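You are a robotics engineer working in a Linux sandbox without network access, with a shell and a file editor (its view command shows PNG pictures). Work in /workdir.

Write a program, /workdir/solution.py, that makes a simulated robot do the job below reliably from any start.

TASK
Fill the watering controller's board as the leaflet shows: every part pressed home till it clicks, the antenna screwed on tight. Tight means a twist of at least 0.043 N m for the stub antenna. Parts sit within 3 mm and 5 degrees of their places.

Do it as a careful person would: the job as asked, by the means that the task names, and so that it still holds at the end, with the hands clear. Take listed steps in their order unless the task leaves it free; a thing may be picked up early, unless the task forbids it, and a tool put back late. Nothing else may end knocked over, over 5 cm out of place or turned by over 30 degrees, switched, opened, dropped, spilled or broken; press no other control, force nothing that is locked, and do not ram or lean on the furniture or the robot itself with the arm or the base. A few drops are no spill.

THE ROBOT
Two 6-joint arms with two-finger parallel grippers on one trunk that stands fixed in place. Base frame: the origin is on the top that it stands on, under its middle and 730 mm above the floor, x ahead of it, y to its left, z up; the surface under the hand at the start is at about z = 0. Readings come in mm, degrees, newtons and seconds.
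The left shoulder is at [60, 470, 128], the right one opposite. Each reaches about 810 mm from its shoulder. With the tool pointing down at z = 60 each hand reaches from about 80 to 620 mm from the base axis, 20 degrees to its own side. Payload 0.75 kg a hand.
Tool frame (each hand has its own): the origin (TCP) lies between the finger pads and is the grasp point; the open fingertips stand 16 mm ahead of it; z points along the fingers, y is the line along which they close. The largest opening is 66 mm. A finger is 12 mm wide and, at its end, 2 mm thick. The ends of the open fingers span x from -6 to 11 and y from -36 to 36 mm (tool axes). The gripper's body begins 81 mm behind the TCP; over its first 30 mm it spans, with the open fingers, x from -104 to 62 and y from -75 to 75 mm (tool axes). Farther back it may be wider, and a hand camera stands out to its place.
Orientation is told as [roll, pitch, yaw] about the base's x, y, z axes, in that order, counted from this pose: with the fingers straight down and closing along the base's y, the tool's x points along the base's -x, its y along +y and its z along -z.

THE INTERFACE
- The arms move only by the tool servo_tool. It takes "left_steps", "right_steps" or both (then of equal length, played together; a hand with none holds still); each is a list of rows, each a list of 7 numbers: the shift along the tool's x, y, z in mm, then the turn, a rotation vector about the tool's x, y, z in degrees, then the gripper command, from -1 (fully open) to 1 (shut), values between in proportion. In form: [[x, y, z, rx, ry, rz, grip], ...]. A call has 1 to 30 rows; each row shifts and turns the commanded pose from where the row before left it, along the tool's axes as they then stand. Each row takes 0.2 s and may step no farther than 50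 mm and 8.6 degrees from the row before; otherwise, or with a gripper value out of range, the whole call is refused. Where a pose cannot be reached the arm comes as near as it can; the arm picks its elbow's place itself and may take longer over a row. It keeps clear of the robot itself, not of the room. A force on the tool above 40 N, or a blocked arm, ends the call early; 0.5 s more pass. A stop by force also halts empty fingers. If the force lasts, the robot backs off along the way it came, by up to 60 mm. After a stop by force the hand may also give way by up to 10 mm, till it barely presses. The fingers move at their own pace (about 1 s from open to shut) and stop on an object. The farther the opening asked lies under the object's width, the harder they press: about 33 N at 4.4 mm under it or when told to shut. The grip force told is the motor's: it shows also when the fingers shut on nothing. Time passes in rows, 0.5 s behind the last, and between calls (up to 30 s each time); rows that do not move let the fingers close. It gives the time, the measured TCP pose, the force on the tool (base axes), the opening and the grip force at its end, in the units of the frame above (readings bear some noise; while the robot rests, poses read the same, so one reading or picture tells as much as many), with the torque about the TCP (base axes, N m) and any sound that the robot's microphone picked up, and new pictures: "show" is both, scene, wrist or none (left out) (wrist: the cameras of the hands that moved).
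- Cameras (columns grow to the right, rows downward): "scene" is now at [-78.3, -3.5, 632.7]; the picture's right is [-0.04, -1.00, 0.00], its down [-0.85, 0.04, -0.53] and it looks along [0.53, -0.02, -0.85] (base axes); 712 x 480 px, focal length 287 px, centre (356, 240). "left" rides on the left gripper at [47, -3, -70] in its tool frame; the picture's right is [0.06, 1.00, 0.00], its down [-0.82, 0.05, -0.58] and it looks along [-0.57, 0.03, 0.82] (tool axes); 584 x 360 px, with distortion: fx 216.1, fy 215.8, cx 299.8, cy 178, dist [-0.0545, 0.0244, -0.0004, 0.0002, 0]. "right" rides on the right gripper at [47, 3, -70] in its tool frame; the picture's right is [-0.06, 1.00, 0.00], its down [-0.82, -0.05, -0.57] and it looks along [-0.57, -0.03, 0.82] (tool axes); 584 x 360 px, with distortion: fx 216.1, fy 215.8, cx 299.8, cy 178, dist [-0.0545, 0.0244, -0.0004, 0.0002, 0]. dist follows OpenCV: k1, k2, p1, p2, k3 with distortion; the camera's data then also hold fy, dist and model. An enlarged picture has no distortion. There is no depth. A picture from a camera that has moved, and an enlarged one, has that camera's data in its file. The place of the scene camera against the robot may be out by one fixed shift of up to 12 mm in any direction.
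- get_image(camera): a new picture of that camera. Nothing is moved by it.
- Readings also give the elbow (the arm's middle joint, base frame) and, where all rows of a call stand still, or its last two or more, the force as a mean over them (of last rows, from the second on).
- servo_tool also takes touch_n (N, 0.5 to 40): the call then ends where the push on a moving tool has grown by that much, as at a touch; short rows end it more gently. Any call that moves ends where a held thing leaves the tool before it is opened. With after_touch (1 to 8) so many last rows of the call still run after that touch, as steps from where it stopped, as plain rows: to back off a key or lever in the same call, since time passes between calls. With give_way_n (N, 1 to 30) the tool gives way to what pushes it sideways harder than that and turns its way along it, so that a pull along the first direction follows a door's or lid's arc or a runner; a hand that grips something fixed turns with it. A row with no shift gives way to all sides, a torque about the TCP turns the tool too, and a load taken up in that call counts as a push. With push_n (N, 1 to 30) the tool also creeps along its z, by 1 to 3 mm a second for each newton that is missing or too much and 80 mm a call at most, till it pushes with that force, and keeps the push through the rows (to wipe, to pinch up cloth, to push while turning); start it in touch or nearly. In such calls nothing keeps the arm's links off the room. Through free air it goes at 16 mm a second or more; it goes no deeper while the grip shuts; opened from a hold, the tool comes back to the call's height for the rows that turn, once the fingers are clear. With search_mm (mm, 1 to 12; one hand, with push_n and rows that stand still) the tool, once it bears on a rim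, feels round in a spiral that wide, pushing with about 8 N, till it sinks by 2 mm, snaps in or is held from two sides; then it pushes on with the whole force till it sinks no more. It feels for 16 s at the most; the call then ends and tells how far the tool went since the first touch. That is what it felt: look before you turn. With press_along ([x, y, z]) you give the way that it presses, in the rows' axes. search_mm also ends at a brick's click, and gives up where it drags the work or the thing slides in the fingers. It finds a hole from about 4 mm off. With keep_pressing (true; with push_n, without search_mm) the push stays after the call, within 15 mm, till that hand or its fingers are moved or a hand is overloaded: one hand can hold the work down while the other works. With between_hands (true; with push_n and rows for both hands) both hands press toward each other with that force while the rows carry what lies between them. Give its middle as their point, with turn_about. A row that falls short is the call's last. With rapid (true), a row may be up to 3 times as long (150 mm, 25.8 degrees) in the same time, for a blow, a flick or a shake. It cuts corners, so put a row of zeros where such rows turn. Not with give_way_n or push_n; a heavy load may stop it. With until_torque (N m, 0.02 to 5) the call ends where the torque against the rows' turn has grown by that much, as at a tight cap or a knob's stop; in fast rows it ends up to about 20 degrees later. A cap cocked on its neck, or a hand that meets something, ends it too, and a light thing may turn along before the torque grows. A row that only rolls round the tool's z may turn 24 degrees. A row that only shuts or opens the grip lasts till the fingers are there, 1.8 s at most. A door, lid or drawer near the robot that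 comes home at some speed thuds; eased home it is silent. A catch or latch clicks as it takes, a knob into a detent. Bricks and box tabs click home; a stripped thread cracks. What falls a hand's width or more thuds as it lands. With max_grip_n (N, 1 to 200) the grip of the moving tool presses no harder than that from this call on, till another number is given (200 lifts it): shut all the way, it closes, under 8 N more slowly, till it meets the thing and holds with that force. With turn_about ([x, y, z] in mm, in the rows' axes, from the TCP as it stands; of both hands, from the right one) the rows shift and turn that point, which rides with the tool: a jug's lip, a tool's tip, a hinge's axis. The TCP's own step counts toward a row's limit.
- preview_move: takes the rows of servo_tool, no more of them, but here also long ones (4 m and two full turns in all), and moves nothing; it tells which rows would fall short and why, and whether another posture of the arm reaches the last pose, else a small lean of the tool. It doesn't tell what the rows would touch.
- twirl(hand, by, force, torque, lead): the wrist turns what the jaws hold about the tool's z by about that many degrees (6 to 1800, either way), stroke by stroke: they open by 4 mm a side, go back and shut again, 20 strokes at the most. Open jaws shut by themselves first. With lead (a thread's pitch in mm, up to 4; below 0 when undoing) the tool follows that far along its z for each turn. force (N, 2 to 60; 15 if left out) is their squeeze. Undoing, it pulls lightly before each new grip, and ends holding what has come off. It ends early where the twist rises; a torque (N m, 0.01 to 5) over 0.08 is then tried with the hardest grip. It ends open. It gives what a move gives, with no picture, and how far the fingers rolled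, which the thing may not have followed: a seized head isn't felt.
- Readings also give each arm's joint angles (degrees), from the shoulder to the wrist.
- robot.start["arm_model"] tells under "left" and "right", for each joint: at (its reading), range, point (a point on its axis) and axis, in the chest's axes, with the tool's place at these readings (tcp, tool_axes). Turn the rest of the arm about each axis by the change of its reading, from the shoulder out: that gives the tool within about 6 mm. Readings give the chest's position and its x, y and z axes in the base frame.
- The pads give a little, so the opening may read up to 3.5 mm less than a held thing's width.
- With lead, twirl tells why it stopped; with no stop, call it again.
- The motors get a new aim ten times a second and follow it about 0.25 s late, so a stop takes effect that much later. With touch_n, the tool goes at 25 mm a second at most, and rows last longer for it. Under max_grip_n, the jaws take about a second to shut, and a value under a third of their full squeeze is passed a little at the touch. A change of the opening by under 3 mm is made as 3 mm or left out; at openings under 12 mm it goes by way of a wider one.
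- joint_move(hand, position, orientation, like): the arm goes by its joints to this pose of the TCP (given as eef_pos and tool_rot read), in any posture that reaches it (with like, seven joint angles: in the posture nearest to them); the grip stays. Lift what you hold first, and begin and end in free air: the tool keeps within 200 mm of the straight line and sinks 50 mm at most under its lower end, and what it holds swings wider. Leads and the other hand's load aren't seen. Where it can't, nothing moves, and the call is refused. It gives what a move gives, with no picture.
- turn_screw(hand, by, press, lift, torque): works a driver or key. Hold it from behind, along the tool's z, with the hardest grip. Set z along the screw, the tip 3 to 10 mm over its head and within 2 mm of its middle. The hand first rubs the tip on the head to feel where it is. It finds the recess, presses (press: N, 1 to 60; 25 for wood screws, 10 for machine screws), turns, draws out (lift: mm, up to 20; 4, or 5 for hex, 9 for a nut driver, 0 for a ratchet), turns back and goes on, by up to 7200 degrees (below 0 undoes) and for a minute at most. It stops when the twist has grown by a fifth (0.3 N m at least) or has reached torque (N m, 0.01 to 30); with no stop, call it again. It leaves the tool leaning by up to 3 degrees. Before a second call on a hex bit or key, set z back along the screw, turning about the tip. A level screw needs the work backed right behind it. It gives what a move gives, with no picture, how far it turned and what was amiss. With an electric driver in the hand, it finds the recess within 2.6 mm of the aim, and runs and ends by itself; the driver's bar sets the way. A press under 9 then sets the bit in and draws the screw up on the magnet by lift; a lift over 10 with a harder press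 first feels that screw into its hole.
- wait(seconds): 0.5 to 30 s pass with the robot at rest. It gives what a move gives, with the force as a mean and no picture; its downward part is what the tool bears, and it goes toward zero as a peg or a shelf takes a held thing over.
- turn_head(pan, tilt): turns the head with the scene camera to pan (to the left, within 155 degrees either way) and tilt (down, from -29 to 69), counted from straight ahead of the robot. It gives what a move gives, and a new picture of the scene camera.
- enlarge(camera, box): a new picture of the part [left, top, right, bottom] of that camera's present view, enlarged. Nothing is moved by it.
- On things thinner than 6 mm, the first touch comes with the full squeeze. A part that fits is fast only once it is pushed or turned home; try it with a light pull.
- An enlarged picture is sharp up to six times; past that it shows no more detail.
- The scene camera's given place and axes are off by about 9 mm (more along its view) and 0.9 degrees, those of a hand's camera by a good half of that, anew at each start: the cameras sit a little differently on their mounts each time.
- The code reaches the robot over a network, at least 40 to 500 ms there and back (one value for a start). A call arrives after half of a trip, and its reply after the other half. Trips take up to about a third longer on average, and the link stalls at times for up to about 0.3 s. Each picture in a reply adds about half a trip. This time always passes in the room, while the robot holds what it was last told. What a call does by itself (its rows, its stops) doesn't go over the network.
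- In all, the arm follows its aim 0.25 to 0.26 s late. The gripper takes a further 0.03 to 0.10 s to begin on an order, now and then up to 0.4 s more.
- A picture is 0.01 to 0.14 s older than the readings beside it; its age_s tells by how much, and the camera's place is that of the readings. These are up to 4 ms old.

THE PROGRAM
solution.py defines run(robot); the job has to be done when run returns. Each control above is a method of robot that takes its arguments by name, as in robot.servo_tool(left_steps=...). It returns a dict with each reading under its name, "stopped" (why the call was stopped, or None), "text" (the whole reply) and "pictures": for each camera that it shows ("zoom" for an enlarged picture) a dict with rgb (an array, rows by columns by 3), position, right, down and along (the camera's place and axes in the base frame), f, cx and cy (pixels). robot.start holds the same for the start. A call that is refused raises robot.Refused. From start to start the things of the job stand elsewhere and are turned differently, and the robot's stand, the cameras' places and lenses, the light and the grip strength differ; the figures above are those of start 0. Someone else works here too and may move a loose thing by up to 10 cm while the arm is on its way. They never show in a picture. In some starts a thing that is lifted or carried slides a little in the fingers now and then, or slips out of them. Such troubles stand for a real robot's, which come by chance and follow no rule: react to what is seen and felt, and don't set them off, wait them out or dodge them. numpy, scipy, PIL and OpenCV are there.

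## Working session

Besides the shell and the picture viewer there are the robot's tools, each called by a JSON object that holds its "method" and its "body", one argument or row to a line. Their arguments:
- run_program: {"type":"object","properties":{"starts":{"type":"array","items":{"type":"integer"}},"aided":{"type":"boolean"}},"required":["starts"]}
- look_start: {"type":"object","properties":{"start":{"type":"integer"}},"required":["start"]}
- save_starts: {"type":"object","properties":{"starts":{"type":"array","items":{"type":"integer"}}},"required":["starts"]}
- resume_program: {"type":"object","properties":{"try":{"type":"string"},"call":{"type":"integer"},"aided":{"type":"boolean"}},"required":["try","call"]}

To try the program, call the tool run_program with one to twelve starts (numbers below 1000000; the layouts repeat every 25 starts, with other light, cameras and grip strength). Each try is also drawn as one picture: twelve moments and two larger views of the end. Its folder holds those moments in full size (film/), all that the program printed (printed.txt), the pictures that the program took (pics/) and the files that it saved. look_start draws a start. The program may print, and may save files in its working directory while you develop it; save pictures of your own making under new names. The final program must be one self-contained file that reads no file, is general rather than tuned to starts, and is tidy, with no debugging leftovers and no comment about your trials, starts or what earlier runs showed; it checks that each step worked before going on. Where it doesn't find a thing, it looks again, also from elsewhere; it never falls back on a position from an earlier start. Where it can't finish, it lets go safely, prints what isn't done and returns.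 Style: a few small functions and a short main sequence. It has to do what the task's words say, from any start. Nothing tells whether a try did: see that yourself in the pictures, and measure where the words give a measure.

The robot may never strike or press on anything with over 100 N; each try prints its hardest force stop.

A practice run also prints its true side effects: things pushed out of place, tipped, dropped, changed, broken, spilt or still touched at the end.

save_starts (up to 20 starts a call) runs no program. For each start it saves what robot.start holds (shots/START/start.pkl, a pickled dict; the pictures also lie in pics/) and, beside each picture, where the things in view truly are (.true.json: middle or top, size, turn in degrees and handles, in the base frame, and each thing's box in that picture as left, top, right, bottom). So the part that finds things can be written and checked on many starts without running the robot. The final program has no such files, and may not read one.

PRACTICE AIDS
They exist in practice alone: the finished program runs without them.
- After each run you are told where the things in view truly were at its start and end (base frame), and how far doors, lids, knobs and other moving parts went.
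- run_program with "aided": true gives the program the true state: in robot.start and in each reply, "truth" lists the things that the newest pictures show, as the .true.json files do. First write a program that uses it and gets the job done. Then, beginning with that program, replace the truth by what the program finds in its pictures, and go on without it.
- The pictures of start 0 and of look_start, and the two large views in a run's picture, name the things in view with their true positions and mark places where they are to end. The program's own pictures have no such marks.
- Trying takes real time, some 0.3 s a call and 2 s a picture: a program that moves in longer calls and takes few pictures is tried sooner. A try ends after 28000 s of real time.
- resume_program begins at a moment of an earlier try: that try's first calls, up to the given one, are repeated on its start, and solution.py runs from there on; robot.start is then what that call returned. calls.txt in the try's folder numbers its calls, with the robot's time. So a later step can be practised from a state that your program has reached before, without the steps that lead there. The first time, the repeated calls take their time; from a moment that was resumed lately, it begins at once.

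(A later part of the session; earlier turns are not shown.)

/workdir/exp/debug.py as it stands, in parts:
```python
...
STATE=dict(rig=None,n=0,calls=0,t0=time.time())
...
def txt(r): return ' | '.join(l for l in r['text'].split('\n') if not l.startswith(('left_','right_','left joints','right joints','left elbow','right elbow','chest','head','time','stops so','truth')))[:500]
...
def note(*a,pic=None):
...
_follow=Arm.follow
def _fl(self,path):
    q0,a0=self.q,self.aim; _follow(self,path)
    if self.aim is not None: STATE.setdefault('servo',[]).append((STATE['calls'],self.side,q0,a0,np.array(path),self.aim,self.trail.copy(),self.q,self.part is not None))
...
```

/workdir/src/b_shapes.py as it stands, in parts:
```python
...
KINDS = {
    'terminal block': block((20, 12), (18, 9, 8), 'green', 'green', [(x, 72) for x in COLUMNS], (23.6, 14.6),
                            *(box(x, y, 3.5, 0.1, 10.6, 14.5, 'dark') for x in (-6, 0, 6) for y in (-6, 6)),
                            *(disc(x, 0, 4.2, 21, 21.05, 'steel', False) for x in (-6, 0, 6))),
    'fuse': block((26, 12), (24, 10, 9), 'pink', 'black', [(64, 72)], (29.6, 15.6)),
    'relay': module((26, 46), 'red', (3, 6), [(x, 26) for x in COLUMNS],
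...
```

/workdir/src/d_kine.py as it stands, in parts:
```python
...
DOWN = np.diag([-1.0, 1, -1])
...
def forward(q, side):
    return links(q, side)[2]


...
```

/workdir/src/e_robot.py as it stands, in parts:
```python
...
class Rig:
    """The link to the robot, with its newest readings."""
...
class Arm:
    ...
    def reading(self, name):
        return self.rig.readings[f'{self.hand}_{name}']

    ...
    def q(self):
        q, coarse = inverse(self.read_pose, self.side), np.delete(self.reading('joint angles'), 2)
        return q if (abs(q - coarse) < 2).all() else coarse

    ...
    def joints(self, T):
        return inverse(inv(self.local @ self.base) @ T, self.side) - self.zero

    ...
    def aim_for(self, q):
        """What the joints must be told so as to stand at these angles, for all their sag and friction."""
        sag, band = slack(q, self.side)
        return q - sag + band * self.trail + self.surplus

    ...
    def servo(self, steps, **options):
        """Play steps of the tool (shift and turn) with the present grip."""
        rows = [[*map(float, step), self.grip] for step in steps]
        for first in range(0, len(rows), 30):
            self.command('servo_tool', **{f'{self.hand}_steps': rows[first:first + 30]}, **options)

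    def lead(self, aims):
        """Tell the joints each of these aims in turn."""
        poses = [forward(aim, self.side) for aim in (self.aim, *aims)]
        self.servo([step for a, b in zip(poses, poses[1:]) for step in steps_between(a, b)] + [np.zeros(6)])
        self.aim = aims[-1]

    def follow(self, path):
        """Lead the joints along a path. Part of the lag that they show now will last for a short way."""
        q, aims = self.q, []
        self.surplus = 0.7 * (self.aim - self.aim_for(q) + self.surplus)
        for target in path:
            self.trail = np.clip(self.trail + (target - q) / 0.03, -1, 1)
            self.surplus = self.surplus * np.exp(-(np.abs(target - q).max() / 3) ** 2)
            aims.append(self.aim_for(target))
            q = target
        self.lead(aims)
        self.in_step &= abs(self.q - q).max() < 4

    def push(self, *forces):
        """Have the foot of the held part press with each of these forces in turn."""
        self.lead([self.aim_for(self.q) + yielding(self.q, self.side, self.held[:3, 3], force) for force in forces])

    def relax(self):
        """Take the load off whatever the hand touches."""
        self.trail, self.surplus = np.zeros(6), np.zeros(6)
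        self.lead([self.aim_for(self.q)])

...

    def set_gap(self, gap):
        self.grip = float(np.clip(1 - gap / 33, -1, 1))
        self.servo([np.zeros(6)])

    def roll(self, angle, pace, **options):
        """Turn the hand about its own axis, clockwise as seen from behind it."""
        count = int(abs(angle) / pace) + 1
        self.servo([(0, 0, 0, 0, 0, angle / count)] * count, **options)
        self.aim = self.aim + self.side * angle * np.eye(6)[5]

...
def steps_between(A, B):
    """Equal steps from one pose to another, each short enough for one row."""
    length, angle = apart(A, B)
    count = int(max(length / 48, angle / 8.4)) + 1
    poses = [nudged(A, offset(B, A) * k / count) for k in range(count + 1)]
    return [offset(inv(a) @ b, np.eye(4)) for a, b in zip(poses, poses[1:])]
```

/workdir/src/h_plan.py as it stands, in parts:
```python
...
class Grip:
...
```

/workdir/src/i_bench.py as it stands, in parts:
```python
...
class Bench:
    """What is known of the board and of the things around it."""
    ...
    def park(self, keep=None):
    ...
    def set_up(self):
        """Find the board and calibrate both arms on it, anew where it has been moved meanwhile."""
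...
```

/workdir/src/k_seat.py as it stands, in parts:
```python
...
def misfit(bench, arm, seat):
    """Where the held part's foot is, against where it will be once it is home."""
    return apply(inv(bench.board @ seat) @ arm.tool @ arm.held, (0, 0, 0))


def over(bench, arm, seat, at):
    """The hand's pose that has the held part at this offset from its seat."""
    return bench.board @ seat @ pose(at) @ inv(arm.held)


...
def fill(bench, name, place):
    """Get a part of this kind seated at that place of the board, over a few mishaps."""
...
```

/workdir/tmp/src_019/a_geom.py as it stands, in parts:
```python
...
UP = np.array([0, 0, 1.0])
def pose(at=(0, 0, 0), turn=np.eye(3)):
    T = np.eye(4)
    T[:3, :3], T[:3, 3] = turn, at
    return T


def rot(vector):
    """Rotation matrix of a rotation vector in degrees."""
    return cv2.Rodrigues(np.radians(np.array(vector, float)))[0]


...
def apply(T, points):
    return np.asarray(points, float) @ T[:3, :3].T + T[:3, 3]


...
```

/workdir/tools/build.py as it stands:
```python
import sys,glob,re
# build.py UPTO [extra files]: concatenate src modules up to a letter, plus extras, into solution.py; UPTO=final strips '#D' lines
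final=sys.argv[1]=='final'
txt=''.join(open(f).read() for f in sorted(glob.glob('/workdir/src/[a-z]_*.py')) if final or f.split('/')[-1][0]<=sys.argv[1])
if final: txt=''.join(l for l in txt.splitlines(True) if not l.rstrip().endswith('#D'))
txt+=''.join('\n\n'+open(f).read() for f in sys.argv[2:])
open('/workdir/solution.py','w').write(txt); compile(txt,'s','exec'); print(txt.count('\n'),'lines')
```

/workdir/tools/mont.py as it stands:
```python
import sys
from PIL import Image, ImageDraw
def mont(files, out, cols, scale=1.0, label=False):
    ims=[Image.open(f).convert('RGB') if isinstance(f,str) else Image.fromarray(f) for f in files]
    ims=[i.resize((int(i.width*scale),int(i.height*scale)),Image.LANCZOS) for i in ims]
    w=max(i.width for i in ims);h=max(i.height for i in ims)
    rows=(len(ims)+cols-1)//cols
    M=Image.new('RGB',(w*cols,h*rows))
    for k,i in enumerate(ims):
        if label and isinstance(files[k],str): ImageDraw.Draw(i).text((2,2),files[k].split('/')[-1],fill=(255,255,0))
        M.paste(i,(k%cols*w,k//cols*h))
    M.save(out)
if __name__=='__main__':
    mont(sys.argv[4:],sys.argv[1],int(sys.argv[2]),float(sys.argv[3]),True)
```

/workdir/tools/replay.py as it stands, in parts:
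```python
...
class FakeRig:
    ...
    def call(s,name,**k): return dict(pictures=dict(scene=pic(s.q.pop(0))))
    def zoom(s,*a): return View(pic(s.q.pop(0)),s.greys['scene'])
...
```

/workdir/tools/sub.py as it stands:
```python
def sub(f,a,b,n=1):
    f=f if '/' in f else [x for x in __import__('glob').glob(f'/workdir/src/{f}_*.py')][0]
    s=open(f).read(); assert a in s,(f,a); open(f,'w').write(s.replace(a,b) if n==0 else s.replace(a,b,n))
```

```bash
cd /workdir && cat exp/e16.py | tail -60; ls runs | grep -E "^01[6-9]"; sed -n '585,600p' runs/020_start53/calls.txt | cut -c1-220; awk '/===== antenna/{f=1} f' runs/020_start53/log.txt | head -22 | cut -c1-200
```

```text
def screw_on(bench, arm, seat):
    def log(tag): note(tag, misfit(bench, arm, seat), 'q6', arm.side*arm.q[5], 'aim', arm.side*arm.aim[5] if arm.aim is not None else None, 'F', arm.reading('force'), 'T', np.array(arm.reading('ft_torque'))*100, 'gap', arm.reading('finger_gap'), arm.reading('finger_force'))
    grip = STATE['grip']
    arm.glide(over(bench, arm, seat, (0, 0, 0)), 3); log('down')
    see_seat(bench, arm); log('down')
    arm.set_gap(0, max_grip_n=grip); log('soft')
    for stroke in range(6):
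        try:
            roll(arm, 165 - arm.side*arm.q[5], 12, until_torque=0.05); log('stroke')
        except Trouble as t:
            log('stop'); break
        if stroke == 0:
            arm.lead(arm.pushing(8*UP), arm.pushing(14*UP)); log('pull'); see_held(arm, look_ahead(arm))
            arm.lead(arm.pushing(-8*UP), arm.pushing(-14*UP)); log('back')
        arm.relax(); log('relaxed')
        arm.set_gap(22); log('open')
        roll(arm, -165 - arm.side*arm.q[5], 23); log('rolled back')
        arm.set_gap(0); log('shut')
    arm.relax(); log('relaxed')
    for k in range(STATE['more']):
        if arm.side*arm.q[5] > 160:
            arm.set_gap(22); roll(arm, -150, 23); arm.set_gap(0); log('regrip')
        roll(arm, 4, 4.1); log('more')
        if 'crack' in arm.rig.sounds: break
    see_seat(bench, arm); log('end')

def _run(robot):
    bench = Bench(Rig(robot)); bench.set_up()
    k = int(round(bench.board[0,3])) % 3
    STATE['grip'], STATE['more'] = [(15, 25), (200, 40), (8, 25)][k]
    note('variant', STATE['grip'])
    for name in ('knob', 'antenna', 'terminal block'):
        for place in KINDS[name].seats[:2 if name == 'knob' else 1]:
            try: fill(bench, name, place)
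            except Trouble as t: note('GAVE UP', t)
    arm = bench.arms[0]; p = apply(bench.board, (-112, 72, 12))
    for turn in range(0, 360, 90):
        R = rot([0,0,turn]) @ rot([0,-10,0]) @ DOWN; T = pose(p - R[:,2]*60, R)
        if np.isfinite(arm.strain(T)):
            go(bench, arm, T); v = arm.look(p, 900); cv2.imwrite(f'term{turn}.png', v.picture['rgb'][...,::-1])
    bench.park()
016_start1
016_start23
016_start6
016_start9
017_start1
018_start1
019_start32
019_start35
019_start36
019_start39
019_start41
019_start44
585 1061.9 s servo_tool
586 1062.2 s enlarge
587 1064.0 s servo_tool
588 1064.3 s enlarge
589 1066.0 s servo_tool
590 1067.2 s servo_tool
591 1068.8 s servo_tool
592 1072.6 s servo_tool
593 1073.8 s servo_tool
594 1075.9 s servo_tool
595 1076.8 s servo_tool
596 1079.5 s servo_tool
597 1080.7 s servo_tool
598 1081.7 s servo_tool
599 1082.8 s servo_tool
600 1083.8 s servo_tool
576 1048s ===== antenna [108.  73.] [ 366.8 -328.1   46.7]
576 1048s plan right 631 12.66 lean 1.19 0.00 to [ 356.1 -116.7   31. ] 0.00 cost 0.33
578 1051s sight antenna 0.85 424.00 moved [ 0.6 -1.6 -0.1] 1.59 tilt 0.55 drop -10.75 #130
578 1051s plan right 631 12.66 lean 0.55 0.00 to [ 356.1 -116.7   31. ] 0.00 cost -1.67
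581 1056s at part [-0.2 -0.1 -0.2]
582 1057s gripped 11.50 12.66 [-0.1 -0.4 -0.7]
584 1059s held 0.83 [-0.9 -0.1  0.6 -0.1 -0.2 -0. ] gap 11.50 #131
586 1062s held 0.79 [ 0.1  0.  -0.2 -0.  -0.2 -0. ] gap 11.50 #132
586 1062s seat 0.74 504.47 [ 0.2  0.   0.  -0.2 -0.  -0.1] #133
588 1064s held 0.76 [ 0.2  0.1 -0.2 -0.  -0.1 -0. ] gap 11.50 #134
588 1064s seat 0.75 416.13 [-0.2 -0.2  0.6  0.1 -0.   0. ] #135
589 1066s   step [ 0.5 -0.1 12.3]
590 1067s   step [ 0.  -0.6  8.7]
591 1069s   step [-0.2 -0.1  3.1]
592 1073s   wiggled [-0.3 -0.7  1.7] [1.4 1.9 7.9]
592 1073s peck [0. 0.] [-0.3 -0.7  1.7 -0.   0.3 -0.1] [1.4 1.9 7.9]
593 1074s down [-0.3 -0.7  1.7] [ 4.   4.6 10.5]
596 1080s   reply servo_tool stopped in row 8 (right hand): the torque grew by the amount asked; the commanded pose is now the measured one
596 1080s stop [ 359.6 -129.    66.7] -93.48 1.90 [-3.4 -2.4 -1.1]
598 1082s twist -0.03 1.90 [ 359.8 -129.1   66.9]
599 1083s twist 0.06 1.90 [ 360.1 -129.2   66.9]
600 1084s twist 0.02 1.90 [ 360.3 -129.5   67.1]
```

```bash
cd /workdir && for r in 016_start1 016_start6 016_start9 016_start23; do echo "== $r"; grep variant runs/$r/log.txt; awk '/===== antenna/{f=1} /===== termi/{f=0} f' runs/$r/log.txt | grep -E "held|down|soft|stroke|stop|shut|rolled" | cut -c1-150 | head -24; done; python tools/mont.py tmp/m.png 2 1.0 runs/020_start53/v131.jpg runs/020_start53/v134.jpg
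```

```text
== 016_start1
41 60s variant 15
111 166s held 0.80 [-1.3 -0.1  1.4 -0.  -0.1 -0.1] gap 11.60 #20
114 174s held 0.70 [ 1.2 -0.   1.1  0.   0.8 -0.2] gap 11.60 #21
116 175s held 0.71 [-0.6  0.   0.8 -0.  -1.  -0.3] gap 11.60 #23
120 180s down [-0.  -0.6  0.9] q6 114.70 aim 114.96 F [ 4.5  5.5 10.8] T [-23.  48.  -4.] gap 11.60 32.90
121 180s held 0.74 [-0.6 -0.1 -0.2  0.3 -1.3 -0.1] gap 11.60 #25
121 180s down [-0.2  0.2  1.2] q6 114.70 aim 114.96 F [ 4.5  5.5 10.8] T [-23.  48.  -4.] gap 11.60 32.90
122 182s soft [-0.2  0.1  1.2] q6 114.95 aim 114.96 F [ 4.3  3.8 10.7] T [-24.  35.  -3.] gap 11.80 17.30
123 183s stroke [0.1 0.1 1.1] q6 164.44 aim 165.01 F [2.2 1.  6.6] T [-21.  15.  -1.] gap 11.80 17.70
125 184s held 0.72 [-0.1  0.2  0.7 -0.4  0.5  0.1] gap 11.80 #27
129 192s rolled back [ 0.6 -1.   0.6] q6 -164.63 aim -164.99 F [ 0.8  1.5 -0.3] T [-2. 10. -2.] gap 21.90 0.10
130 193s shut [-0.2 -0.2  1. ] q6 -164.91 aim -164.99 F [2.  2.9 0.1] T [-17.  14.  -3.] gap 12.00 13.30
131 204s stroke [-0.5  0.1  0.2] q6 164.21 aim 164.92 F [-0.6 -2.8 -0.4] T [ 17. -27.   2.] gap 12.00 13.20
134 210s rolled back [ 0.2 -0.4 -0. ] q6 -164.72 aim -165.17 F [ 0.3  2.9 -0.8] T [-8. 18. -5.] gap 21.90 0.10
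135 212s shut [-0.1 -0.1  0.1] q6 -165.00 aim -165.17 F [-0.8 -2.7  0.3] T [ 19. -32.   0.] gap 12.00 12.60
136 218s stroke [ 0.4  0.7 -0.7] q6 164.59 aim 164.83 F [2.5 3.6 0.4] T [-28.  15.   2.] gap 12.00 12.50
139 224s rolled back [ 1.3  0.3 -0.7] q6 -165.00 aim -165.41 F [ 3.5  4.3 -0.2] T [-2. 10. -5.] gap 21.90 0.00
140 225s shut [ 1.1  0.7 -0.7] q6 -165.17 aim -165.41 F [-1.3 -1.5 -0.2] T [4. 4. 1.] gap 12.00 13.00
141 237s stroke [ 0.4  1.2 -1.3] q6 164.46 aim 164.76 F [-0.8 -1.3 -0.3] T [ -6. -15.   3.] gap 12.00 12.80
144 242s rolled back [ 2.   1.4 -2.5] q6 -164.94 aim -165.06 F [-2.8 -2.3 -3. ] T [ 12. -20.   4.] gap 21.90 0.00
145 244s shut [ 2.3  1.8 -2.4] q6 -165.10 aim -165.06 F [-1.7 -2.4  0.1] T [-12.  -8.   2.] gap 12.00 13.30
146 247s   reply servo_tool stopped in row 9 (right hand): the torque grew by the amount asked; the commanded pose is now the measured one
146 247s stop [ 5.3 -4.4 -2.3] q6 -85.13 aim None F [1.  0.8 1.6] T [ 10.  -7. -11.] gap 12.00 13.30
173 269s held 0.76 [ 4.2 -0.2  0.3  0.3  1.2 -0.2] gap 12.00 #28
== 016_start6
41 58s variant 8
108 157s held 0.84 [-1.4 -0.   1.2  0.3 -1.2 -0.1] gap 11.40 #20
110 162s held 0.83 [ 0.1  0.1 -0.1 -0.  -0.1 -0.1] gap 11.40 #21
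112 163s held 0.76 [ 0.6  0.1  0.  -0.1  0.6 -0.1] gap 11.40 #23
116 168s down [0.3 0.  1.7] q6 -13.26 aim -13.26 F [11.7 11.6  2.1] T [-20.  39.   0.] gap 11.40 33.10
117 168s held 0.78 [-0.5 -0.1 -0.1  0.1 -1.2 -0.1] gap 11.40 #25
117 168s down [0.1 0.  2.2] q6 -13.26 aim -13.26 F [11.7 11.6  2.1] T [-20.  39.   0.] gap 11.40 33.10
118 170s soft [-0.2 -0.3  2.2] q6 -13.11 aim -13.26 F [ 9.1  8.5 -1.7] T [-7. 18.  0.] gap 12.20 8.80
119 175s stroke [ 0.7 -0.9  1.8] q6 164.60 aim 164.85 F [ 8.8  7.3 -4.6] T [11.  9. -1.] gap 12.20 8.40
121 176s held 0.77 [ 0.4  0.1  0.1 -0.   0.7 -0.1] gap 12.20 #27
125 184s rolled back [ 0.7 -2.   2.4] q6 -164.53 aim -165.04 F [ 2.7  2.8 -0.6] T [-14.  17.   0.] gap 22.00 0.00
126 185s shut [ 1.3 -2.1  2.6] q6 -164.93 aim -165.04 F [-6.1 -5.1  0. ] T [ 18. -17.   0.] gap 12.20 6.80
127 196s stroke [ 1.4 -1.8  1.8] q6 164.31 aim 164.89 F [7.2 5.9 2.2] T [-25.  23.   2.] gap 12.20 6.40
130 202s rolled back [ 2.  -1.9  2.1] q6 -164.86 aim -165.15 F [-2.3 -3.3 -1.7] T [-7. -3. -2.] gap 22.00 0.10
131 203s shut [ 1.4 -1.6  2.1] q6 -165.05 aim -165.15 F [-4.8 -5.8  0.2] T [ 21. -18.   1.] gap 12.20 5.80
132 213s stroke [ 1.7 -2.   1.6] q6 164.51 aim 164.91 F [-1.8 -2.5 -0.1] T [-6. 15. -1.] gap 12.20 6.10
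135 219s rolled back [ 2.5 -1.8  2.3] q6 -164.77 aim -165.13 F [-4.2 -3.7 -2.4] T [ 12. -22.   2.] gap 22.00 0.10
136 220s shut [ 1.6 -1.8  2.3] q6 -165.03 aim -165.13 F [-0.9 -0.8  0.2] T [ 8. -9.  3.] gap 12.20 6.30
137 231s stroke [ 1.7 -2.   1.9] q6 164.21 aim 164.90 F [-4.4 -4.5  0. ] T [ 22. -18.   6.] gap 12.50 6.70
140 237s rolled back [ 1.6 -1.9  3.1] q6 -165.08 aim -165.15 F [ 1.2  1.2 -0.5] T [-25.  10.  -2.] gap 22.00 0.10
141 239s shut [ 1.3 -1.3  3.2] q6 -165.35 aim -165.15 F [ 3.7  4.5 -0.5] T [-9.  7. -1.] gap 12.20 5.30
142 244s   reply servo_tool stopped in row 11 (right hand): the torque grew by the amount asked; the commanded pose is now the measured one
142 244s stop [ 8.7 -1.   3.2] q6 -52.74 aim None F [1.7 3.1 0.8] T [-11.  26.  -7.] gap 8.40 17.80
169 265s held 0.72 [-7.6 -1.3 -2.7  1.3 -4.5  0.3] gap 3.40 #28
170 267s   reply servo_tool stopped in row 2 (right hand): the held thing left the tool; the commanded pose is now the measured one
== 016_start9
44 67s variant 8
106 179s held 0.80 [-1.5  0.1  0.6 -0.1 -0.6  0.1] gap 11.60 #20
108 184s held 0.76 [ 0.6 -0.   0.  -0.   0.3 -0.1] gap 11.60 #21
110 186s held 0.74 [ 0.2 -0.1 -0.   0.1  0.3 -0. ] gap 11.60 #23
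114 192s down [-0.2  0.   1.1] q6 10.48 aim 10.63 F [ 5.8  4.9 10.7] T [-17.  51.  -7.] gap 11.60 33.00
115 192s held 0.76 [-0.6 -0.1  0.1  0.2 -1.2  0. ] gap 11.60 #25
115 192s down [-0.2  0.4  1.2] q6 10.48 aim 10.63 F [ 5.8  4.9 10.7] T [-17.  51.  -7.] gap 11.60 33.00
116 194s soft [-0.2  0.5  1.1] q6 10.89 aim 10.63 F [-2.1 -2.2  5. ] T [11. 10. -2.] gap 12.00 8.80
117 198s stroke [ 0.5 -0.1  0.9] q6 164.23 aim 164.74 F [-4.2 -3.   2. ] T [  8. -24.   2.] gap 12.00 9.00
119 200s held 0.71 [ 0.7 -0.1 -0.4  0.2  0.5 -0. ] gap 12.00 #27
123 207s rolled back [0.  0.1 1.5] q6 -164.54 aim -164.99 F [ 1.8  1.5 -0.5] T [-6.  6.  1.] gap 22.00 0.10
124 209s shut [0.  0.1 1.6] q6 -165.05 aim -164.99 F [1.2 0.9 0.5] T [-7.  4.  5.] gap 12.20 6.60
125 218s stroke [ 0.8 -0.2  0.8] q6 164.54 aim 165.06 F [-4.  -3.6 -0.1] T [  3. -23.   8.] gap 12.20 6.60
128 224s rolled back [0.1 0.  1.7] q6 -164.37 aim -165.01 F [ 4.8  5.  -0.6] T [-25.  13.   2.] gap 22.20 0.10
129 226s shut [0.1 0.  1.7] q6 -164.78 aim -165.01 F [4.  3.5 0.7] T [-17.  20.   0.] gap 12.20 6.20
130 237s stroke [ 0.4 -0.4  0.9] q6 164.39 aim 164.77 F [-5.5 -5.9 -0.4] T [ 26. -23.   1.] gap 12.20 5.30
133 243s rolled back [-0.1 -0.2  2.2] q6 -164.85 aim -165.19 F [ 3.7  2.8 -0.1] T [-21.  11.  -3.] gap 22.20 0.20
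134 245s shut [-0.   0.4  2.3] q6 -164.98 aim -165.19 F [1.9 0.9 0.2] T [-2.  3.  0.] gap 12.40 6.40
135 255s stroke [-2.4 -0.7  2.5] q6 164.49 aim 164.79 F [3.4 2.7 0. ] T [-3. 25.  0.] gap 9.60 8.30
138 260s rolled back [-2.  -0.8  3.2] q6 -164.42 aim -165.06 F [ 2.1  1.4 -0.1] T [-28.  12.   1.] gap 21.60 0.00
139 262s shut [0.4 1.6 3.2] q6 -164.78 aim -165.06 F [ 2.9  0.7 -0.3] T [-4. 15. -7.] gap 12.00 7.00
140 270s   reply servo_tool stopped in row 19 (right hand): the torque grew by the amount asked; the commanded pose is now the measured one
140 270s stop [3.5 6.4 3.8] q6 43.95 aim None F [5.4 5.4 4.2] T [-28.  19.  -5.] gap 12.00 7.70
167 296s held 0.71 [16.8 -1.9  7.   1.6 -1.3 -0.1] gap 0.00 #28
== 016_start23
41 58s variant 8
155 342s held 0.84 [-0.5 -0.2  0.4  0.1 -0.8 -0. ] gap 11.50 #34
157 346s held 0.72 [ 0.5  0.1 -0.1 -0.1  0.3  0. ] gap 11.50 #35
159 348s held 0.75 [ 0.1  0.1  0.1 -0.1  0.1 -0. ] gap 11.50 #37
163 353s down [-0.4 -0.4  1.8] q6 99.12 aim 99.07 F [ 6.8  6.1 10.1] T [-14.  47.  -3.] gap 11.50 33.30
164 353s held 0.76 [-0.4 -0.  -0.1  0.2 -1.2 -0. ] gap 11.50 #39
164 353s down [-0.3  0.1  2.1] q6 99.12 aim 99.07 F [ 6.8  6.1 10.1] T [-14.  47.  -3.] gap 11.50 33.30
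165 354s soft [-0.3  0.3  1.9] q6 99.14 aim 99.07 F [6.2 6.6 9.5] T [-18.  38.  -3.] gap 12.10 8.80
166 358s stroke [-0.8  0.4  1.4] q6 164.25 aim 164.92 F [0.5 0.3 6.7] T [-10.  15.   3.] gap 12.10 8.40
168 359s held 0.74 [-0.3  0.1 -0.  -0.5 -0.3 -0.2] gap 12.10 #41
172 366s rolled back [0.9 0.  1.2] q6 -164.79 aim -165.02 F [ 5.6  4.1 -2.4] T [-1. -3.  3.] gap 22.00 0.00
173 368s shut [ 0.1 -0.5  1.3] q6 -164.87 aim -165.02 F [-0.2 -0.5 -0.4] T [  1. -19.   1.] gap 12.10 7.30
174 377s stroke [ 1.5 -1.3  0.9] q6 164.68 aim 164.85 F [-1.  -1.6  0.3] T [19. -9.  0.] gap 12.10 6.30
177 384s rolled back [ 2.7 -3.2 -0.1] q6 -164.95 aim -165.24 F [ 0.7  1.3 -4.1] T [ 17. -21.  -1.] gap 22.00 0.00
178 385s shut [ 1.6 -3.1  0.2] q6 -165.30 aim -165.24 F [ 1.2  2.1 -1.2] T [ 13. -31.   0.] gap 12.10 9.60
179 393s stroke [ 5.1 -6.  -0.3] q6 164.40 aim 165.06 F [0.1 0.2 0.6] T [  4. -18.   5.] gap 12.10 8.80
182 398s rolled back [ 5.7 -6.7 -0.5] q6 -164.85 aim -165.01 F [ 1.1  0.9 -3.2] T [ 15. -15.   0.] gap 22.00 0.00
183 400s shut [ 4.5 -7.8 -0. ] q6 -165.12 aim -165.01 F [-0.7 -0.4  0.4] T [  8. -25.   3.] gap 12.40 4.80
184 409s stroke [  7.9 -10.3  -0.5] q6 164.45 aim 165.11 F [-0.4 -0.9  0.1] T [-20.  23.   6.] gap 12.40 5.50
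187 415s rolled back [  8.6 -11.7  -1.5] q6 -165.30 aim -165.21 F [ 7.7  5.7 -1.8] T [  8. -15.   2.] gap 22.30 0.10
188 417s shut [  7.7 -12.9  -1.4] q6 -165.50 aim -165.21 F [-1.   0.4 -0.1] T [ 13. -32.   3.] gap 12.10 5.90
189 424s   reply servo_tool stopped in row 18 (right hand): the held thing left the tool; the commanded pose is now the measured one
189 424s stop [15.3 -3.   0.7] q6 40.36 aim None F [0.4 0.5 0.1] T [14.  0. -5.] gap 0.00 26.00
216 446s held 0.42 [-13.6  -8.7  -6.6   4.1 -18.2   1.1] gap 0.00 #42
```

View /workdir/tmp/m.png

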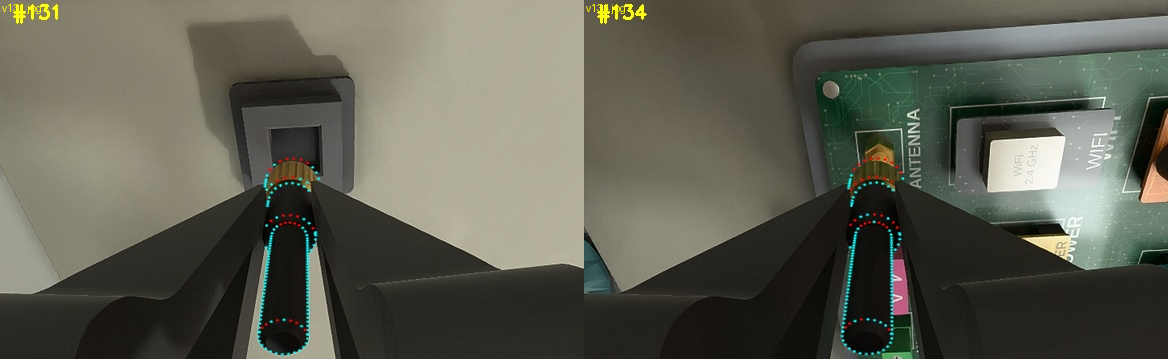

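```bash
cd /workdir && cat > exp/e21.py <<'EOF'
import os
def truth_ant(arm):
    v=arm.rig.zoom(arm.hand, apply(inv(arm.camera), apply(arm.tool,(0,0,25))), 700)
    return [(t.get('middle'),t.get('turn',t.get('turned'))) for t in arm.rig.readings.get('truth',[]) if 'stub' in str(t.get('name'))] or arm.rig.readings.get('truth')
def screw_on(bench, arm, seat):
    def log(tag): note(tag, misfit(bench, arm, seat), 'q6', arm.side*arm.q[5], 'F', arm.reading('force'), 'T', np.array(arm.reading('ft_torque'))*100, 'gap', arm.reading('finger_gap'), str(truth_ant(arm))[:200])
    note('held x', arm.held[:3,3])
    arm.push(-4*UP); log('down')
    for k in range(3):
        r=arm.rig.call('twirl', hand=arm.hand, by=1300, force=STATE['force'], torque=STATE['torque'], lead=0.7)
        note('twirl', txt(r)); log('after')
        if r['stopped'] or 'twist' in r['text']: break
    arm.grip=0.3; arm.aim=arm.aim_for(arm.q)
    if arm.side*arm.q[5]>100: arm.roll(-80,20)
    arm.set_gap(0); log('shut')
    for k in range(6):
        arm.roll(3,4); note('more',np.array(arm.reading('ft_torque'))*100,arm.reading('finger_gap'))
    log('end')
_g=grips
@functools.cache
def grips(name):
    out=_g(name)
    if name=='antenna': out=[Grip(g.pose@pose((-STATE['x'],0,0)),g.width,g.cost,g.firm) if g.firm else g for g in out]
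    return out
def _run(robot):
    bench = Bench(Rig(robot))
    note(os.getcwd())
    STATE['x'],STATE['force'],STATE['torque']=VAR
    bench.set_up()
    try: fill(bench, 'antenna', KINDS['antenna'].seats[0])
    except Trouble as t: note('GAVE UP', t)
    bench.park()
VAR=(1.2,15,0.09)
EOF
python tools/build.py z exp/debug.py exp/e21.py; ls runs/020_start52 | head -8; python - <<'EOF'
import json,glob
f=glob.glob('/workdir/shots/*/pics/*right*.true.json')[0]; print(open(f).read()[:600])
EOF
```

```text
1959 lines
bench_438.pkl
bench_49.pkl
bench_63.pkl
calls.txt
film
film.png
log.txt
pics
{"time_s": 0.0, "things": [{"name": "carrier board", "centre": [278.0, -15.0, 26.0], "size": [286.0, 200.0, 30.0], "yaw": -90.0, "tilt": 0, "foot_top_z": [11.0, 41.0], "box": [283, -13, 574, 131]}, {"name": "valve relay", "centre": [304.0, 177.0, 23.0], "size": [26.0, 46.0, 24.0], "yaw": -95.0, "tilt": 0, "foot_top_z": [11.0, 35.0], "box": [554, 27, 613, 80]}, {"name": "terminal block", "centre": [447.0, 15.0, 17.0], "size": [20.0, 12.0, 21.0], "yaw": 136.0, "tilt": 90, "foot_top_z": [11.0, 23.0]}, {"name": "valve relay", "centre": [174.0, 241.0, 23.0], "size": [26.0, 46.0, 24.0], "yaw": -27.0
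```

{"method": "run_program", "body": {
  "starts": [53,55,62],
  "aided": true
}}

```text
start 53: the program ran to its end; ended at 255 s after 85 calls; force stops 0; side effects: none; picture: runs/021_start53/film.png
truly, at the start (base frame, mm): carrier board middle [279.0, -15.0, 26.0], turned -90.0 degrees; valve relay middle [303.0, 177.0, 23.0], turned -95.0 degrees; terminal block middle [447.0, 16.0, 17.0], turned 136.0 degrees; valve relay middle [174.0, 241.0, 23.0], turned -27.0 degrees; terminal block middle [460.0, -21.0, 17.0], turned 136.0 degrees; valve relay middle [265.0, 300.0, 23.0], turned 32.0 degrees; terminal block middle [391.0, 195.0, 17.0], turned -9.0 degrees; valve relay middle [446.0, 150.0, 23.0], turned 20.0 degrees; terminal block middle [469.0, -97.0, 17.0], turned 35.0 degrees; power module middle [320.0, -220.0, 23.0], turned 38.0 degrees; wireless board middle [115.0, -219.0, 9.0], turned -136.0 degrees; main controller middle [118.0, 63.0, 9.0], turned 12.0 degrees; timer board middle [137.0, 326.0, 9.0], turned -13.0 degrees; soil sensor board middle [262.0, 373.0, 21.0], turned 60.0 degrees; display module middle [110.0, -299.0, 8.0], turned 20.0 degrees; alarm buzzer middle [269.0, -347.0, 21.0], turned -18.0 degrees
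truly, at the end (base frame, mm): carrier board middle [278.0, -15.0, 26.0], turned -90.0 degrees; valve relay middle [303.0, 177.0, 23.0], turned -95.0 degrees; terminal block middle [447.0, 16.0, 17.0], turned 136.0 degrees; valve relay middle [174.0, 241.0, 23.0], turned -27.0 degrees; terminal block middle [460.0, -21.0, 17.0], turned 136.0 degrees; valve relay middle [265.0, 300.0, 23.0], turned 32.0 degrees; terminal block middle [391.0, 195.0, 17.0], turned -9.0 degrees; valve relay middle [446.0, 150.0, 23.0], turned 20.0 degrees; terminal block middle [469.0, -97.0, 17.0], turned 35.0 degrees; power module middle [320.0, -220.0, 23.0], turned 38.0 degrees; wireless board middle [115.0, -219.0, 9.0], turned -136.0 degrees; main controller middle [118.0, 63.0, 9.0], turned 12.0 degrees; timer board middle [137.0, 326.0, 9.0], turned -13.0 degrees; soil sensor board middle [262.0, 373.0, 21.0], turned 60.0 degrees; display module middle [110.0, -299.0, 8.0], turned 20.0 degrees; alarm buzzer middle [269.0, -347.0, 21.0], turned -18.0 degrees
seated 1 real 369 []

start 55: the program ran to its end; ended at 247 s after 86 calls; force stops 0; side effects: none; picture: runs/021_start55/film.png
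truly, at the start (base frame, mm): carrier board middle [328.0, -65.0, 26.0], turned -90.0 degrees; valve relay middle [409.0, 116.0, 23.0], turned -50.0 degrees; terminal block middle [497.0, 36.0, 17.0], turned -178.0 degrees; valve relay middle [324.0, 189.0, 23.0], turned -97.0 degrees; terminal block middle [488.0, -4.0, 17.0], turned -135.0 degrees; valve relay middle [271.0, 138.0, 23.0], turned -82.0 degrees; terminal block middle [519.0, -174.0, 17.0], turned -171.0 degrees; valve relay middle [475.0, 127.0, 23.0], turned 153.0 degrees; terminal block middle [449.0, -131.0, 17.0], turned 99.0 degrees; power module middle [368.0, -277.0, 23.0], turned -28.0 degrees; wireless board middle [358.0, -347.0, 20.0], turned -159.0 degrees; main controller middle [156.0, 15.0, 9.0], turned -97.0 degrees; timer board middle [210.0, 190.0, 15.0], turned 54.0 degrees; soil sensor board middle [343.0, 353.0, 10.0], turned -73.0 degrees; display module middle [167.0, -327.0, 8.0], turned -8.0 degrees; alarm buzzer middle [189.0, -271.0, 9.0], turned -27.0 degrees
truly, at the end (base frame, mm): carrier board middle [328.0, -65.0, 26.0], turned -90.0 degrees; valve relay middle [409.0, 116.0, 23.0], turned -50.0 degrees; terminal block middle [497.0, 36.0, 17.0], turned -178.0 degrees; valve relay middle [324.0, 189.0, 23.0], turned -97.0 degrees; terminal block middle [488.0, -4.0, 17.0], turned -135.0 degrees; valve relay middle [271.0, 138.0, 23.0], turned -82.0 degrees; terminal block middle [519.0, -174.0, 17.0], turned -171.0 degrees; valve relay middle [475.0, 127.0, 23.0], turned 153.0 degrees; terminal block middle [449.0, -131.0, 17.0], turned 99.0 degrees; power module middle [368.0, -277.0, 23.0], turned -28.0 degrees; wireless board middle [358.0, -347.0, 20.0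], turned -159.0 degrees; main controller middle [156.0, 15.0, 9.0], turned -97.0 degrees; timer board middle [210.0, 190.0, 15.0], turned 54.0 degrees; soil sensor board middle [343.0, 353.0, 10.0], turned -73.0 degrees; display module middle [167.0, -327.0, 8.0], turned -8.0 degrees; alarm buzzer middle [189.0, -271.0, 9.0], turned -27.0 degrees
seated 1 real 403 []

start 62: the program ran to its end; ended at 179 s after 82 calls; force stops 0; side effects: none; picture: runs/021_start62/film.png
truly, at the start (base frame, mm): carrier board middle [318.0, -16.0, 26.0], turned -91.0 degrees; valve relay middle [346.0, 175.0, 23.0], turned -96.0 degrees; terminal block middle [395.0, -209.0, 17.0], turned 119.0 degrees; valve relay middle [321.0, 265.0, 23.0], turned 178.0 degrees; terminal block middle [510.0, -97.0, 17.0], turned 77.0 degrees; valve relay middle [306.0, 330.0, 23.0], turned 14.0 degrees; terminal block middle [476.0, -226.0, 17.0], turned -159.0 degrees; valve relay middle [420.0, 206.0, 23.0], turned -165.0 degrees; terminal block middle [477.0, 195.0, 17.0], turned -122.0 degrees; power module middle [489.0, -162.0, 23.0], turned -172.0 degrees; wireless board middle [156.0, -178.0, 9.0], turned -64.0 degrees; main controller middle [261.0, 179.0, 20.0], turned -90.0 degrees; timer board middle [186.0, 274.0, 10.0], turned -2.0 degrees; soil sensor board middle [240.0, 355.0, 21.0], turned -114.0 degrees; display module middle [240.0, -265.0, 19.0], turned -99.0 degrees; alarm buzzer middle [213.0, -348.0, 21.0], turned 108.0 degrees
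truly, at the end (base frame, mm): carrier board middle [318.0, -17.0, 26.0], turned -91.0 degrees; valve relay middle [346.0, 175.0, 23.0], turned -96.0 degrees; terminal block middle [395.0, -209.0, 17.0], turned 119.0 degrees; valve relay middle [321.0, 265.0, 23.0], turned 178.0 degrees; terminal block middle [510.0, -97.0, 17.0], turned 77.0 degrees; valve relay middle [306.0, 330.0, 23.0], turned 14.0 degrees; terminal block middle [476.0, -226.0, 17.0], turned -159.0 degrees; valve relay middle [420.0, 206.0, 23.0], turned -165.0 degrees; terminal block middle [477.0, 195.0, 17.0], turned -122.0 degrees; power module middle [489.0, -162.0, 23.0], turned -172.0 degrees; wireless board middle [156.0, -178.0, 9.0], turned -64.0 degrees; main controller middle [261.0, 179.0, 20.0], turned -90.0 degrees; timer board middle [186.0, 274.0, 10.0], turned -2.0 degrees; soil sensor board middle [240.0, 355.0, 21.0], turned -114.0 degrees; display module middle [240.0, -265.0, 19.0], turned -99.0 degrees; alarm buzzer middle [213.0, -348.0, 21.0], turned 108.0 degrees
seated 1 real 301 []
```

```bash
cd /workdir && for s in 53 55 62; do echo "== $s"; head -1 runs/021_start$s/log.txt; awk '/held x/{f=1} f' runs/021_start$s/log.txt | cut -c1-420; done
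```

```text
== 53
0 0s /workdir/runs/021_start53
68 142s held x [ 1.5  0.1 35.3]
70 143s down [0.6 0.3 2.9] q6 -127.40 F [-3.  -3.4  9.7] T [ 13. -25.   7.] gap 11.50 [{'name': 'carrier board', 'centre': [278.0, -15.0, 26.0], 'size': [286.0, 200.0, 30.0], 'yaw': -90.0, 'tilt': 0, 'foot_top_z': [11.0, 41.0]}, {'name': 'valve relay', 'centre': [303.0, 177.0, 23.0], '
71 238s   reply twirl 
71 238s twirl fingers rolled: 287.0 | strokes: 5 | stopped: the twist at the wrist rose to the torque asked for
72 238s after [-0.3 -0.6 -5.3] q6 34.31 F [2.5 4.3 0.9] T [-3. 18. -4.] gap 66.00 [{'name': 'carrier board', 'centre': [278.0, -15.0, 26.0], 'size': [286.0, 200.0, 30.0], 'yaw': -90.0, 'tilt': 0, 'foot_top_z': [11.0, 41.0]}, {'name': 'valve relay', 'centre': [303.0, 177.0, 23.0], '
74 240s shut [ 0.7 -2.2 -4.6] q6 34.33 F [-6.4 -7.1 -0.3] T [ 31. -15.   1.] gap 11.50 [{'name': 'carrier board', 'centre': [278.0, -15.0, 26.0], 'size': [286.0, 200.0, 30.0], 'yaw': -90.0, 'tilt': 0, 'foot_top_z': [11.0, 41.0]}, {'name': 'valve relay', 'centre': [303.0, 177.0, 23.0], '
75 241s more [ 28. -12.  -1.] 11.50
76 242s more [28. -6.  4.] 11.50
77 243s more [ 28. -11.   2.] 11.50
78 244s more [ 36. -12.   3.] 11.50
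79 245s more [16.  5.  1.] 11.50
80 246s more [15.  7.  4.] 11.50
81 246s end [ 0.4 -2.1 -4.8] q6 52.16 F [-2.  -2.2  0.9] T [15.  7.  4.] gap 11.50 [{'name': 'carrier board', 'centre': [278.0, -15.0, 26.0], 'size': [286.0, 200.0, 30.0], 'yaw': -90.0, 'tilt': 0, 'foot_top_z': [11.0, 41.0]}, {'name': 'valve relay', 'centre': [303.0, 177.0, 23.0], '
== 55
0 0s /workdir/runs/021_start55
66 122s held x [ 1.6  0.1 34.7]
68 124s down [ 0.6 -0.5  2.3] q6 -103.77 F [ 3.4  2.3 11.1] T [-12.  22.  -2.] gap 11.50 [{'name': 'carrier board', 'centre': [329.0, -65.0, 26.0], 'size': [286.0, 200.0, 30.0], 'yaw': -90.0, 'tilt': 0, 'foot_top_z': [11.0, 41.0]}, {'name': 'valve relay', 'centre': [409.0, 116.0, 23.0], '
69 196s twirl fingers rolled: 372.0 | strokes: 7
70 196s after [ 0.6 -0.1  6.2] q6 170.32 F [0.9 1.1 0.9] T [-2. 14. -1.] gap 60.20 [{'name': 'carrier board', 'centre': [328.0, -65.0, 26.0], 'size': [286.0, 200.0, 30.0], 'yaw': -90.0, 'tilt': 0, 'foot_top_z': [11.0, 41.0]}, {'name': 'valve relay', 'centre': [409.0, 116.0, 23.0], '
71 230s   reply twirl 
71 230s twirl fingers rolled: 3.0 | strokes: 3 | stopped: the arm has no room for the strokes
72 230s after [-1.3 -1.1  4.7] q6 162.32 F [-0.4  1.1 -0.6] T [-19.   5.   6.] gap 11.80 [{'name': 'carrier board', 'centre': [328.0, -65.0, 26.0], 'size': [286.0, 200.0, 30.0], 'yaw': -90.0, 'tilt': 0, 'foot_top_z': [11.0, 41.0]}, {'name': 'valve relay', 'centre': [409.0, 116.0, 23.0], '
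75 233s shut [-1.9 -0.7  4.8] q6 82.44 F [ 4.3  5.  -0.3] T [-4.  4.  3.] gap 11.50 [{'name': 'carrier board', 'centre': [328.0, -65.0, 26.0], 'size': [286.0, 200.0, 30.0], 'yaw': -90.0, 'tilt': 0, 'foot_top_z': [11.0, 41.0]}, {'name': 'valve relay', 'centre': [409.0, 116.0, 23.0], '
76 234s more [11. 12. -1.] 11.50
77 235s more [14.  8. -3.] 11.50
78 236s more [24.  8. -7.] 11.50
79 237s more [27.  5.  1.] 11.50
80 238s more [ 38. -17.  -4.] 11.50
81 238s more [33. -9. -3.] 11.50
82 238s end [-1.8 -0.5  4.7] q6 100.29 F [3.4 3.4 0.7] T [33. -9. -3.] gap 11.50 [{'name': 'carrier board', 'centre': [328.0, -65.0, 26.0], 'size': [286.0, 200.0, 30.0], 'yaw': -90.0, 'tilt': 0, 'foot_top_z': [11.0, 41.0]}, {'name': 'valve relay', 'centre': [409.0, 116.0, 23.0], '
== 62
0 0s /workdir/runs/021_start62
64 122s held x [-0.3  0.1 36.1]
66 123s down [-0.6 -0.5  2.6] q6 106.98 F [2.3 3.6 9.9] T [-20.   1.   3.] gap 11.20 [{'name': 'carrier board', 'centre': [318.0, -17.0, 26.0], 'size': [286.0, 200.0, 30.0], 'yaw': -91.0, 'tilt': 0, 'foot_top_z': [11.0, 41.0]}, {'name': 'valve relay', 'centre': [346.0, 175.0, 23.0], '
67 161s   reply twirl 
67 161s twirl fingers rolled: 96.0 | strokes: 5 | stopped: the arm has no room for the strokes
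68 161s after [ 1.5 -2.4  5.4] q6 158.33 F [-4.5 -3.8  0.4] T [ 28. -28.   3.] gap 12.00 [{'name': 'carrier board', 'centre': [318.0, -17.0, 26.0], 'size': [286.0, 200.0, 30.0], 'yaw': -91.0, 'tilt': 0, 'foot_top_z': [11.0, 41.0]}, {'name': 'valve relay', 'centre': [346.0, 175.0, 23.0], '
71 164s shut [ 1.2 -1.6  4.8] q6 78.66 F [4.7 5.5 2. ] T [-13.  19.   4.] gap 11.60 [{'name': 'carrier board', 'centre': [318.0, -17.0, 26.0], 'size': [286.0, 200.0, 30.0], 'yaw': -91.0, 'tilt': 0, 'foot_top_z': [11.0, 41.0]}, {'name': 'valve relay', 'centre': [346.0, 175.0, 23.0], '
72 166s more [27. -2.  0.] 11.60
73 167s more [ 49. -28.  -3.] 11.60
74 168s more [-12.   2.   7.] 11.60
75 169s more [ 50. -27.  -3.] 11.60
76 170s more [ 51. -30.  -4.] 11.40
77 170s more [ 43. -39.   0.] 11.40
78 170s end [ 1.5 -1.8  4.7] q6 95.95 F [-0.5  0.7 -0.4] T [ 43. -39.   0.] gap 11.40 [{'name': 'carrier board', 'centre': [318.0, -17.0, 26.0], 'size': [286.0, 200.0, 30.0], 'yaw': -91.0, 'tilt': 0, 'foot_top_z': [11.0, 41.0]}, {'name': 'valve relay', 'centre': [346.0, 175.0, 23.0], '
```

```bash
cd /workdir && python - <<'EOF'
exec(open('tools/sub.py').read())
sub('e','''    def lead(self, aims):
        """Tell the joints each of these aims in turn."""
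        poses = [forward(aim, self.side) for aim in (self.aim, *aims)]
        self.servo([step for a, b in zip(poses, poses[1:]) for step in steps_between(a, b)] + [np.zeros(6)])''','''    def lead(self, aims, **options):
        """Tell the joints each of these aims in turn."""
        poses = [forward(aim, self.side) for aim in (self.aim, *aims)]
        self.servo([step for a, b in zip(poses, poses[1:]) for step in steps_between(a, b)] + [np.zeros(6)], **options)''')
sub('e','def follow(self, path):','def follow(self, path, **options):')
sub('e','''        self.lead(aims)
        self.in_step &=''','''        self.lead(aims, **options)
        self.in_step &=''')
sub('e','''    def set_gap(self, gap):
        self.grip = float(np.clip(1 - gap / 33, -1, 1))
        self.servo([np.zeros(6)])''','''    def set_gap(self, gap, **options):
        self.grip = float(np.clip(1 - gap / 33, -1, 1))
        self.servo([np.zeros(6)], **options)''')
EOF
sed -i 's/def _fl(self,path):/def _fl(self,path,**o):/; s/_follow(self,path)/_follow(self,path,**o)/' exp/debug.py
cat > exp/e22.py <<'EOF'
import os
def screw_on(bench, arm, seat):
    def log(tag): note(tag, misfit(bench, arm, seat), 'q6', arm.side*arm.q[5], 'F', arm.reading('force'), 'T', np.array(arm.reading('ft_torque'))*100, 'gap', arm.reading('finger_gap'))
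    note('held x', arm.held[:3,3])
    arm.push(-4*UP); log('down')
    height=misfit(bench,arm,seat)[2]
    arm.held=pose((STATE['x'],0,arm.held[2,3]),DOWN)
    ring=[arm.joints(over(bench, arm, seat @ pose(turn=rot([0, 0, -turn])), (0, 0, height-1))) for turn in range(0, 360, 8)]
    ring=sorted([q for q in ring if abs(q[5]) < 163], key=lambda q: arm.side * q[5])
    stops=0
    for k in range(8):
        try: arm.relax()
        except Trouble: pass
        arm.set_gap(26); log('open')
        arm.follow([q for q in ring[::-1] if arm.side*(q[5]-arm.q[5])<0] or ring[:1]); arm.follow(ring[:1]); log('back')
        arm.set_gap(0,max_grip_n=STATE['force']); log('shut')
        try:
            arm.follow(ring[1:20],until_torque=0.07); log('half')
            arm.follow(ring[20:],until_torque=0.07); log('stroke')
        except Trouble:
            log('STOP'); stops+=1
            if stops==2: break
    arm.relax(); arm.set_gap(26); arm.follow([q for q in ring[::-1] if arm.side*(q[5]-arm.q[5])<0] or ring[:1]); arm.follow(ring[:1])
    arm.set_gap(0,max_grip_n=200); log('shut')
    for k in range(7):
        arm.roll(2,4); note('more',arm.reading('ft_torque')[2]*100,arm.reading('finger_gap'))
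    log('end')
_g=grips
@functools.cache
def grips(name):
    out=_g(name)
    if name=='antenna': out=[Grip(g.pose@pose((-STATE['x'],0,0)),g.width,g.cost,g.firm) if g.firm else g for g in out]
    return out
def _run(robot):
    bench = Bench(Rig(robot))
    k=int(os.getcwd().split('start')[-1])//25%4
    STATE['x'],STATE['force']=[(2,200),(2,18),(3.5,200),(3.5,18)][k]
    note('variant',STATE['x'],STATE['force'])
    bench.set_up()
    try: fill(bench, 'antenna', KINDS['antenna'].seats[0])
    except Trouble as t: note('GAVE UP', t)
    bench.park()
EOF
python tools/build.py z exp/debug.py exp/e22.py
```

```text
1968 lines
```

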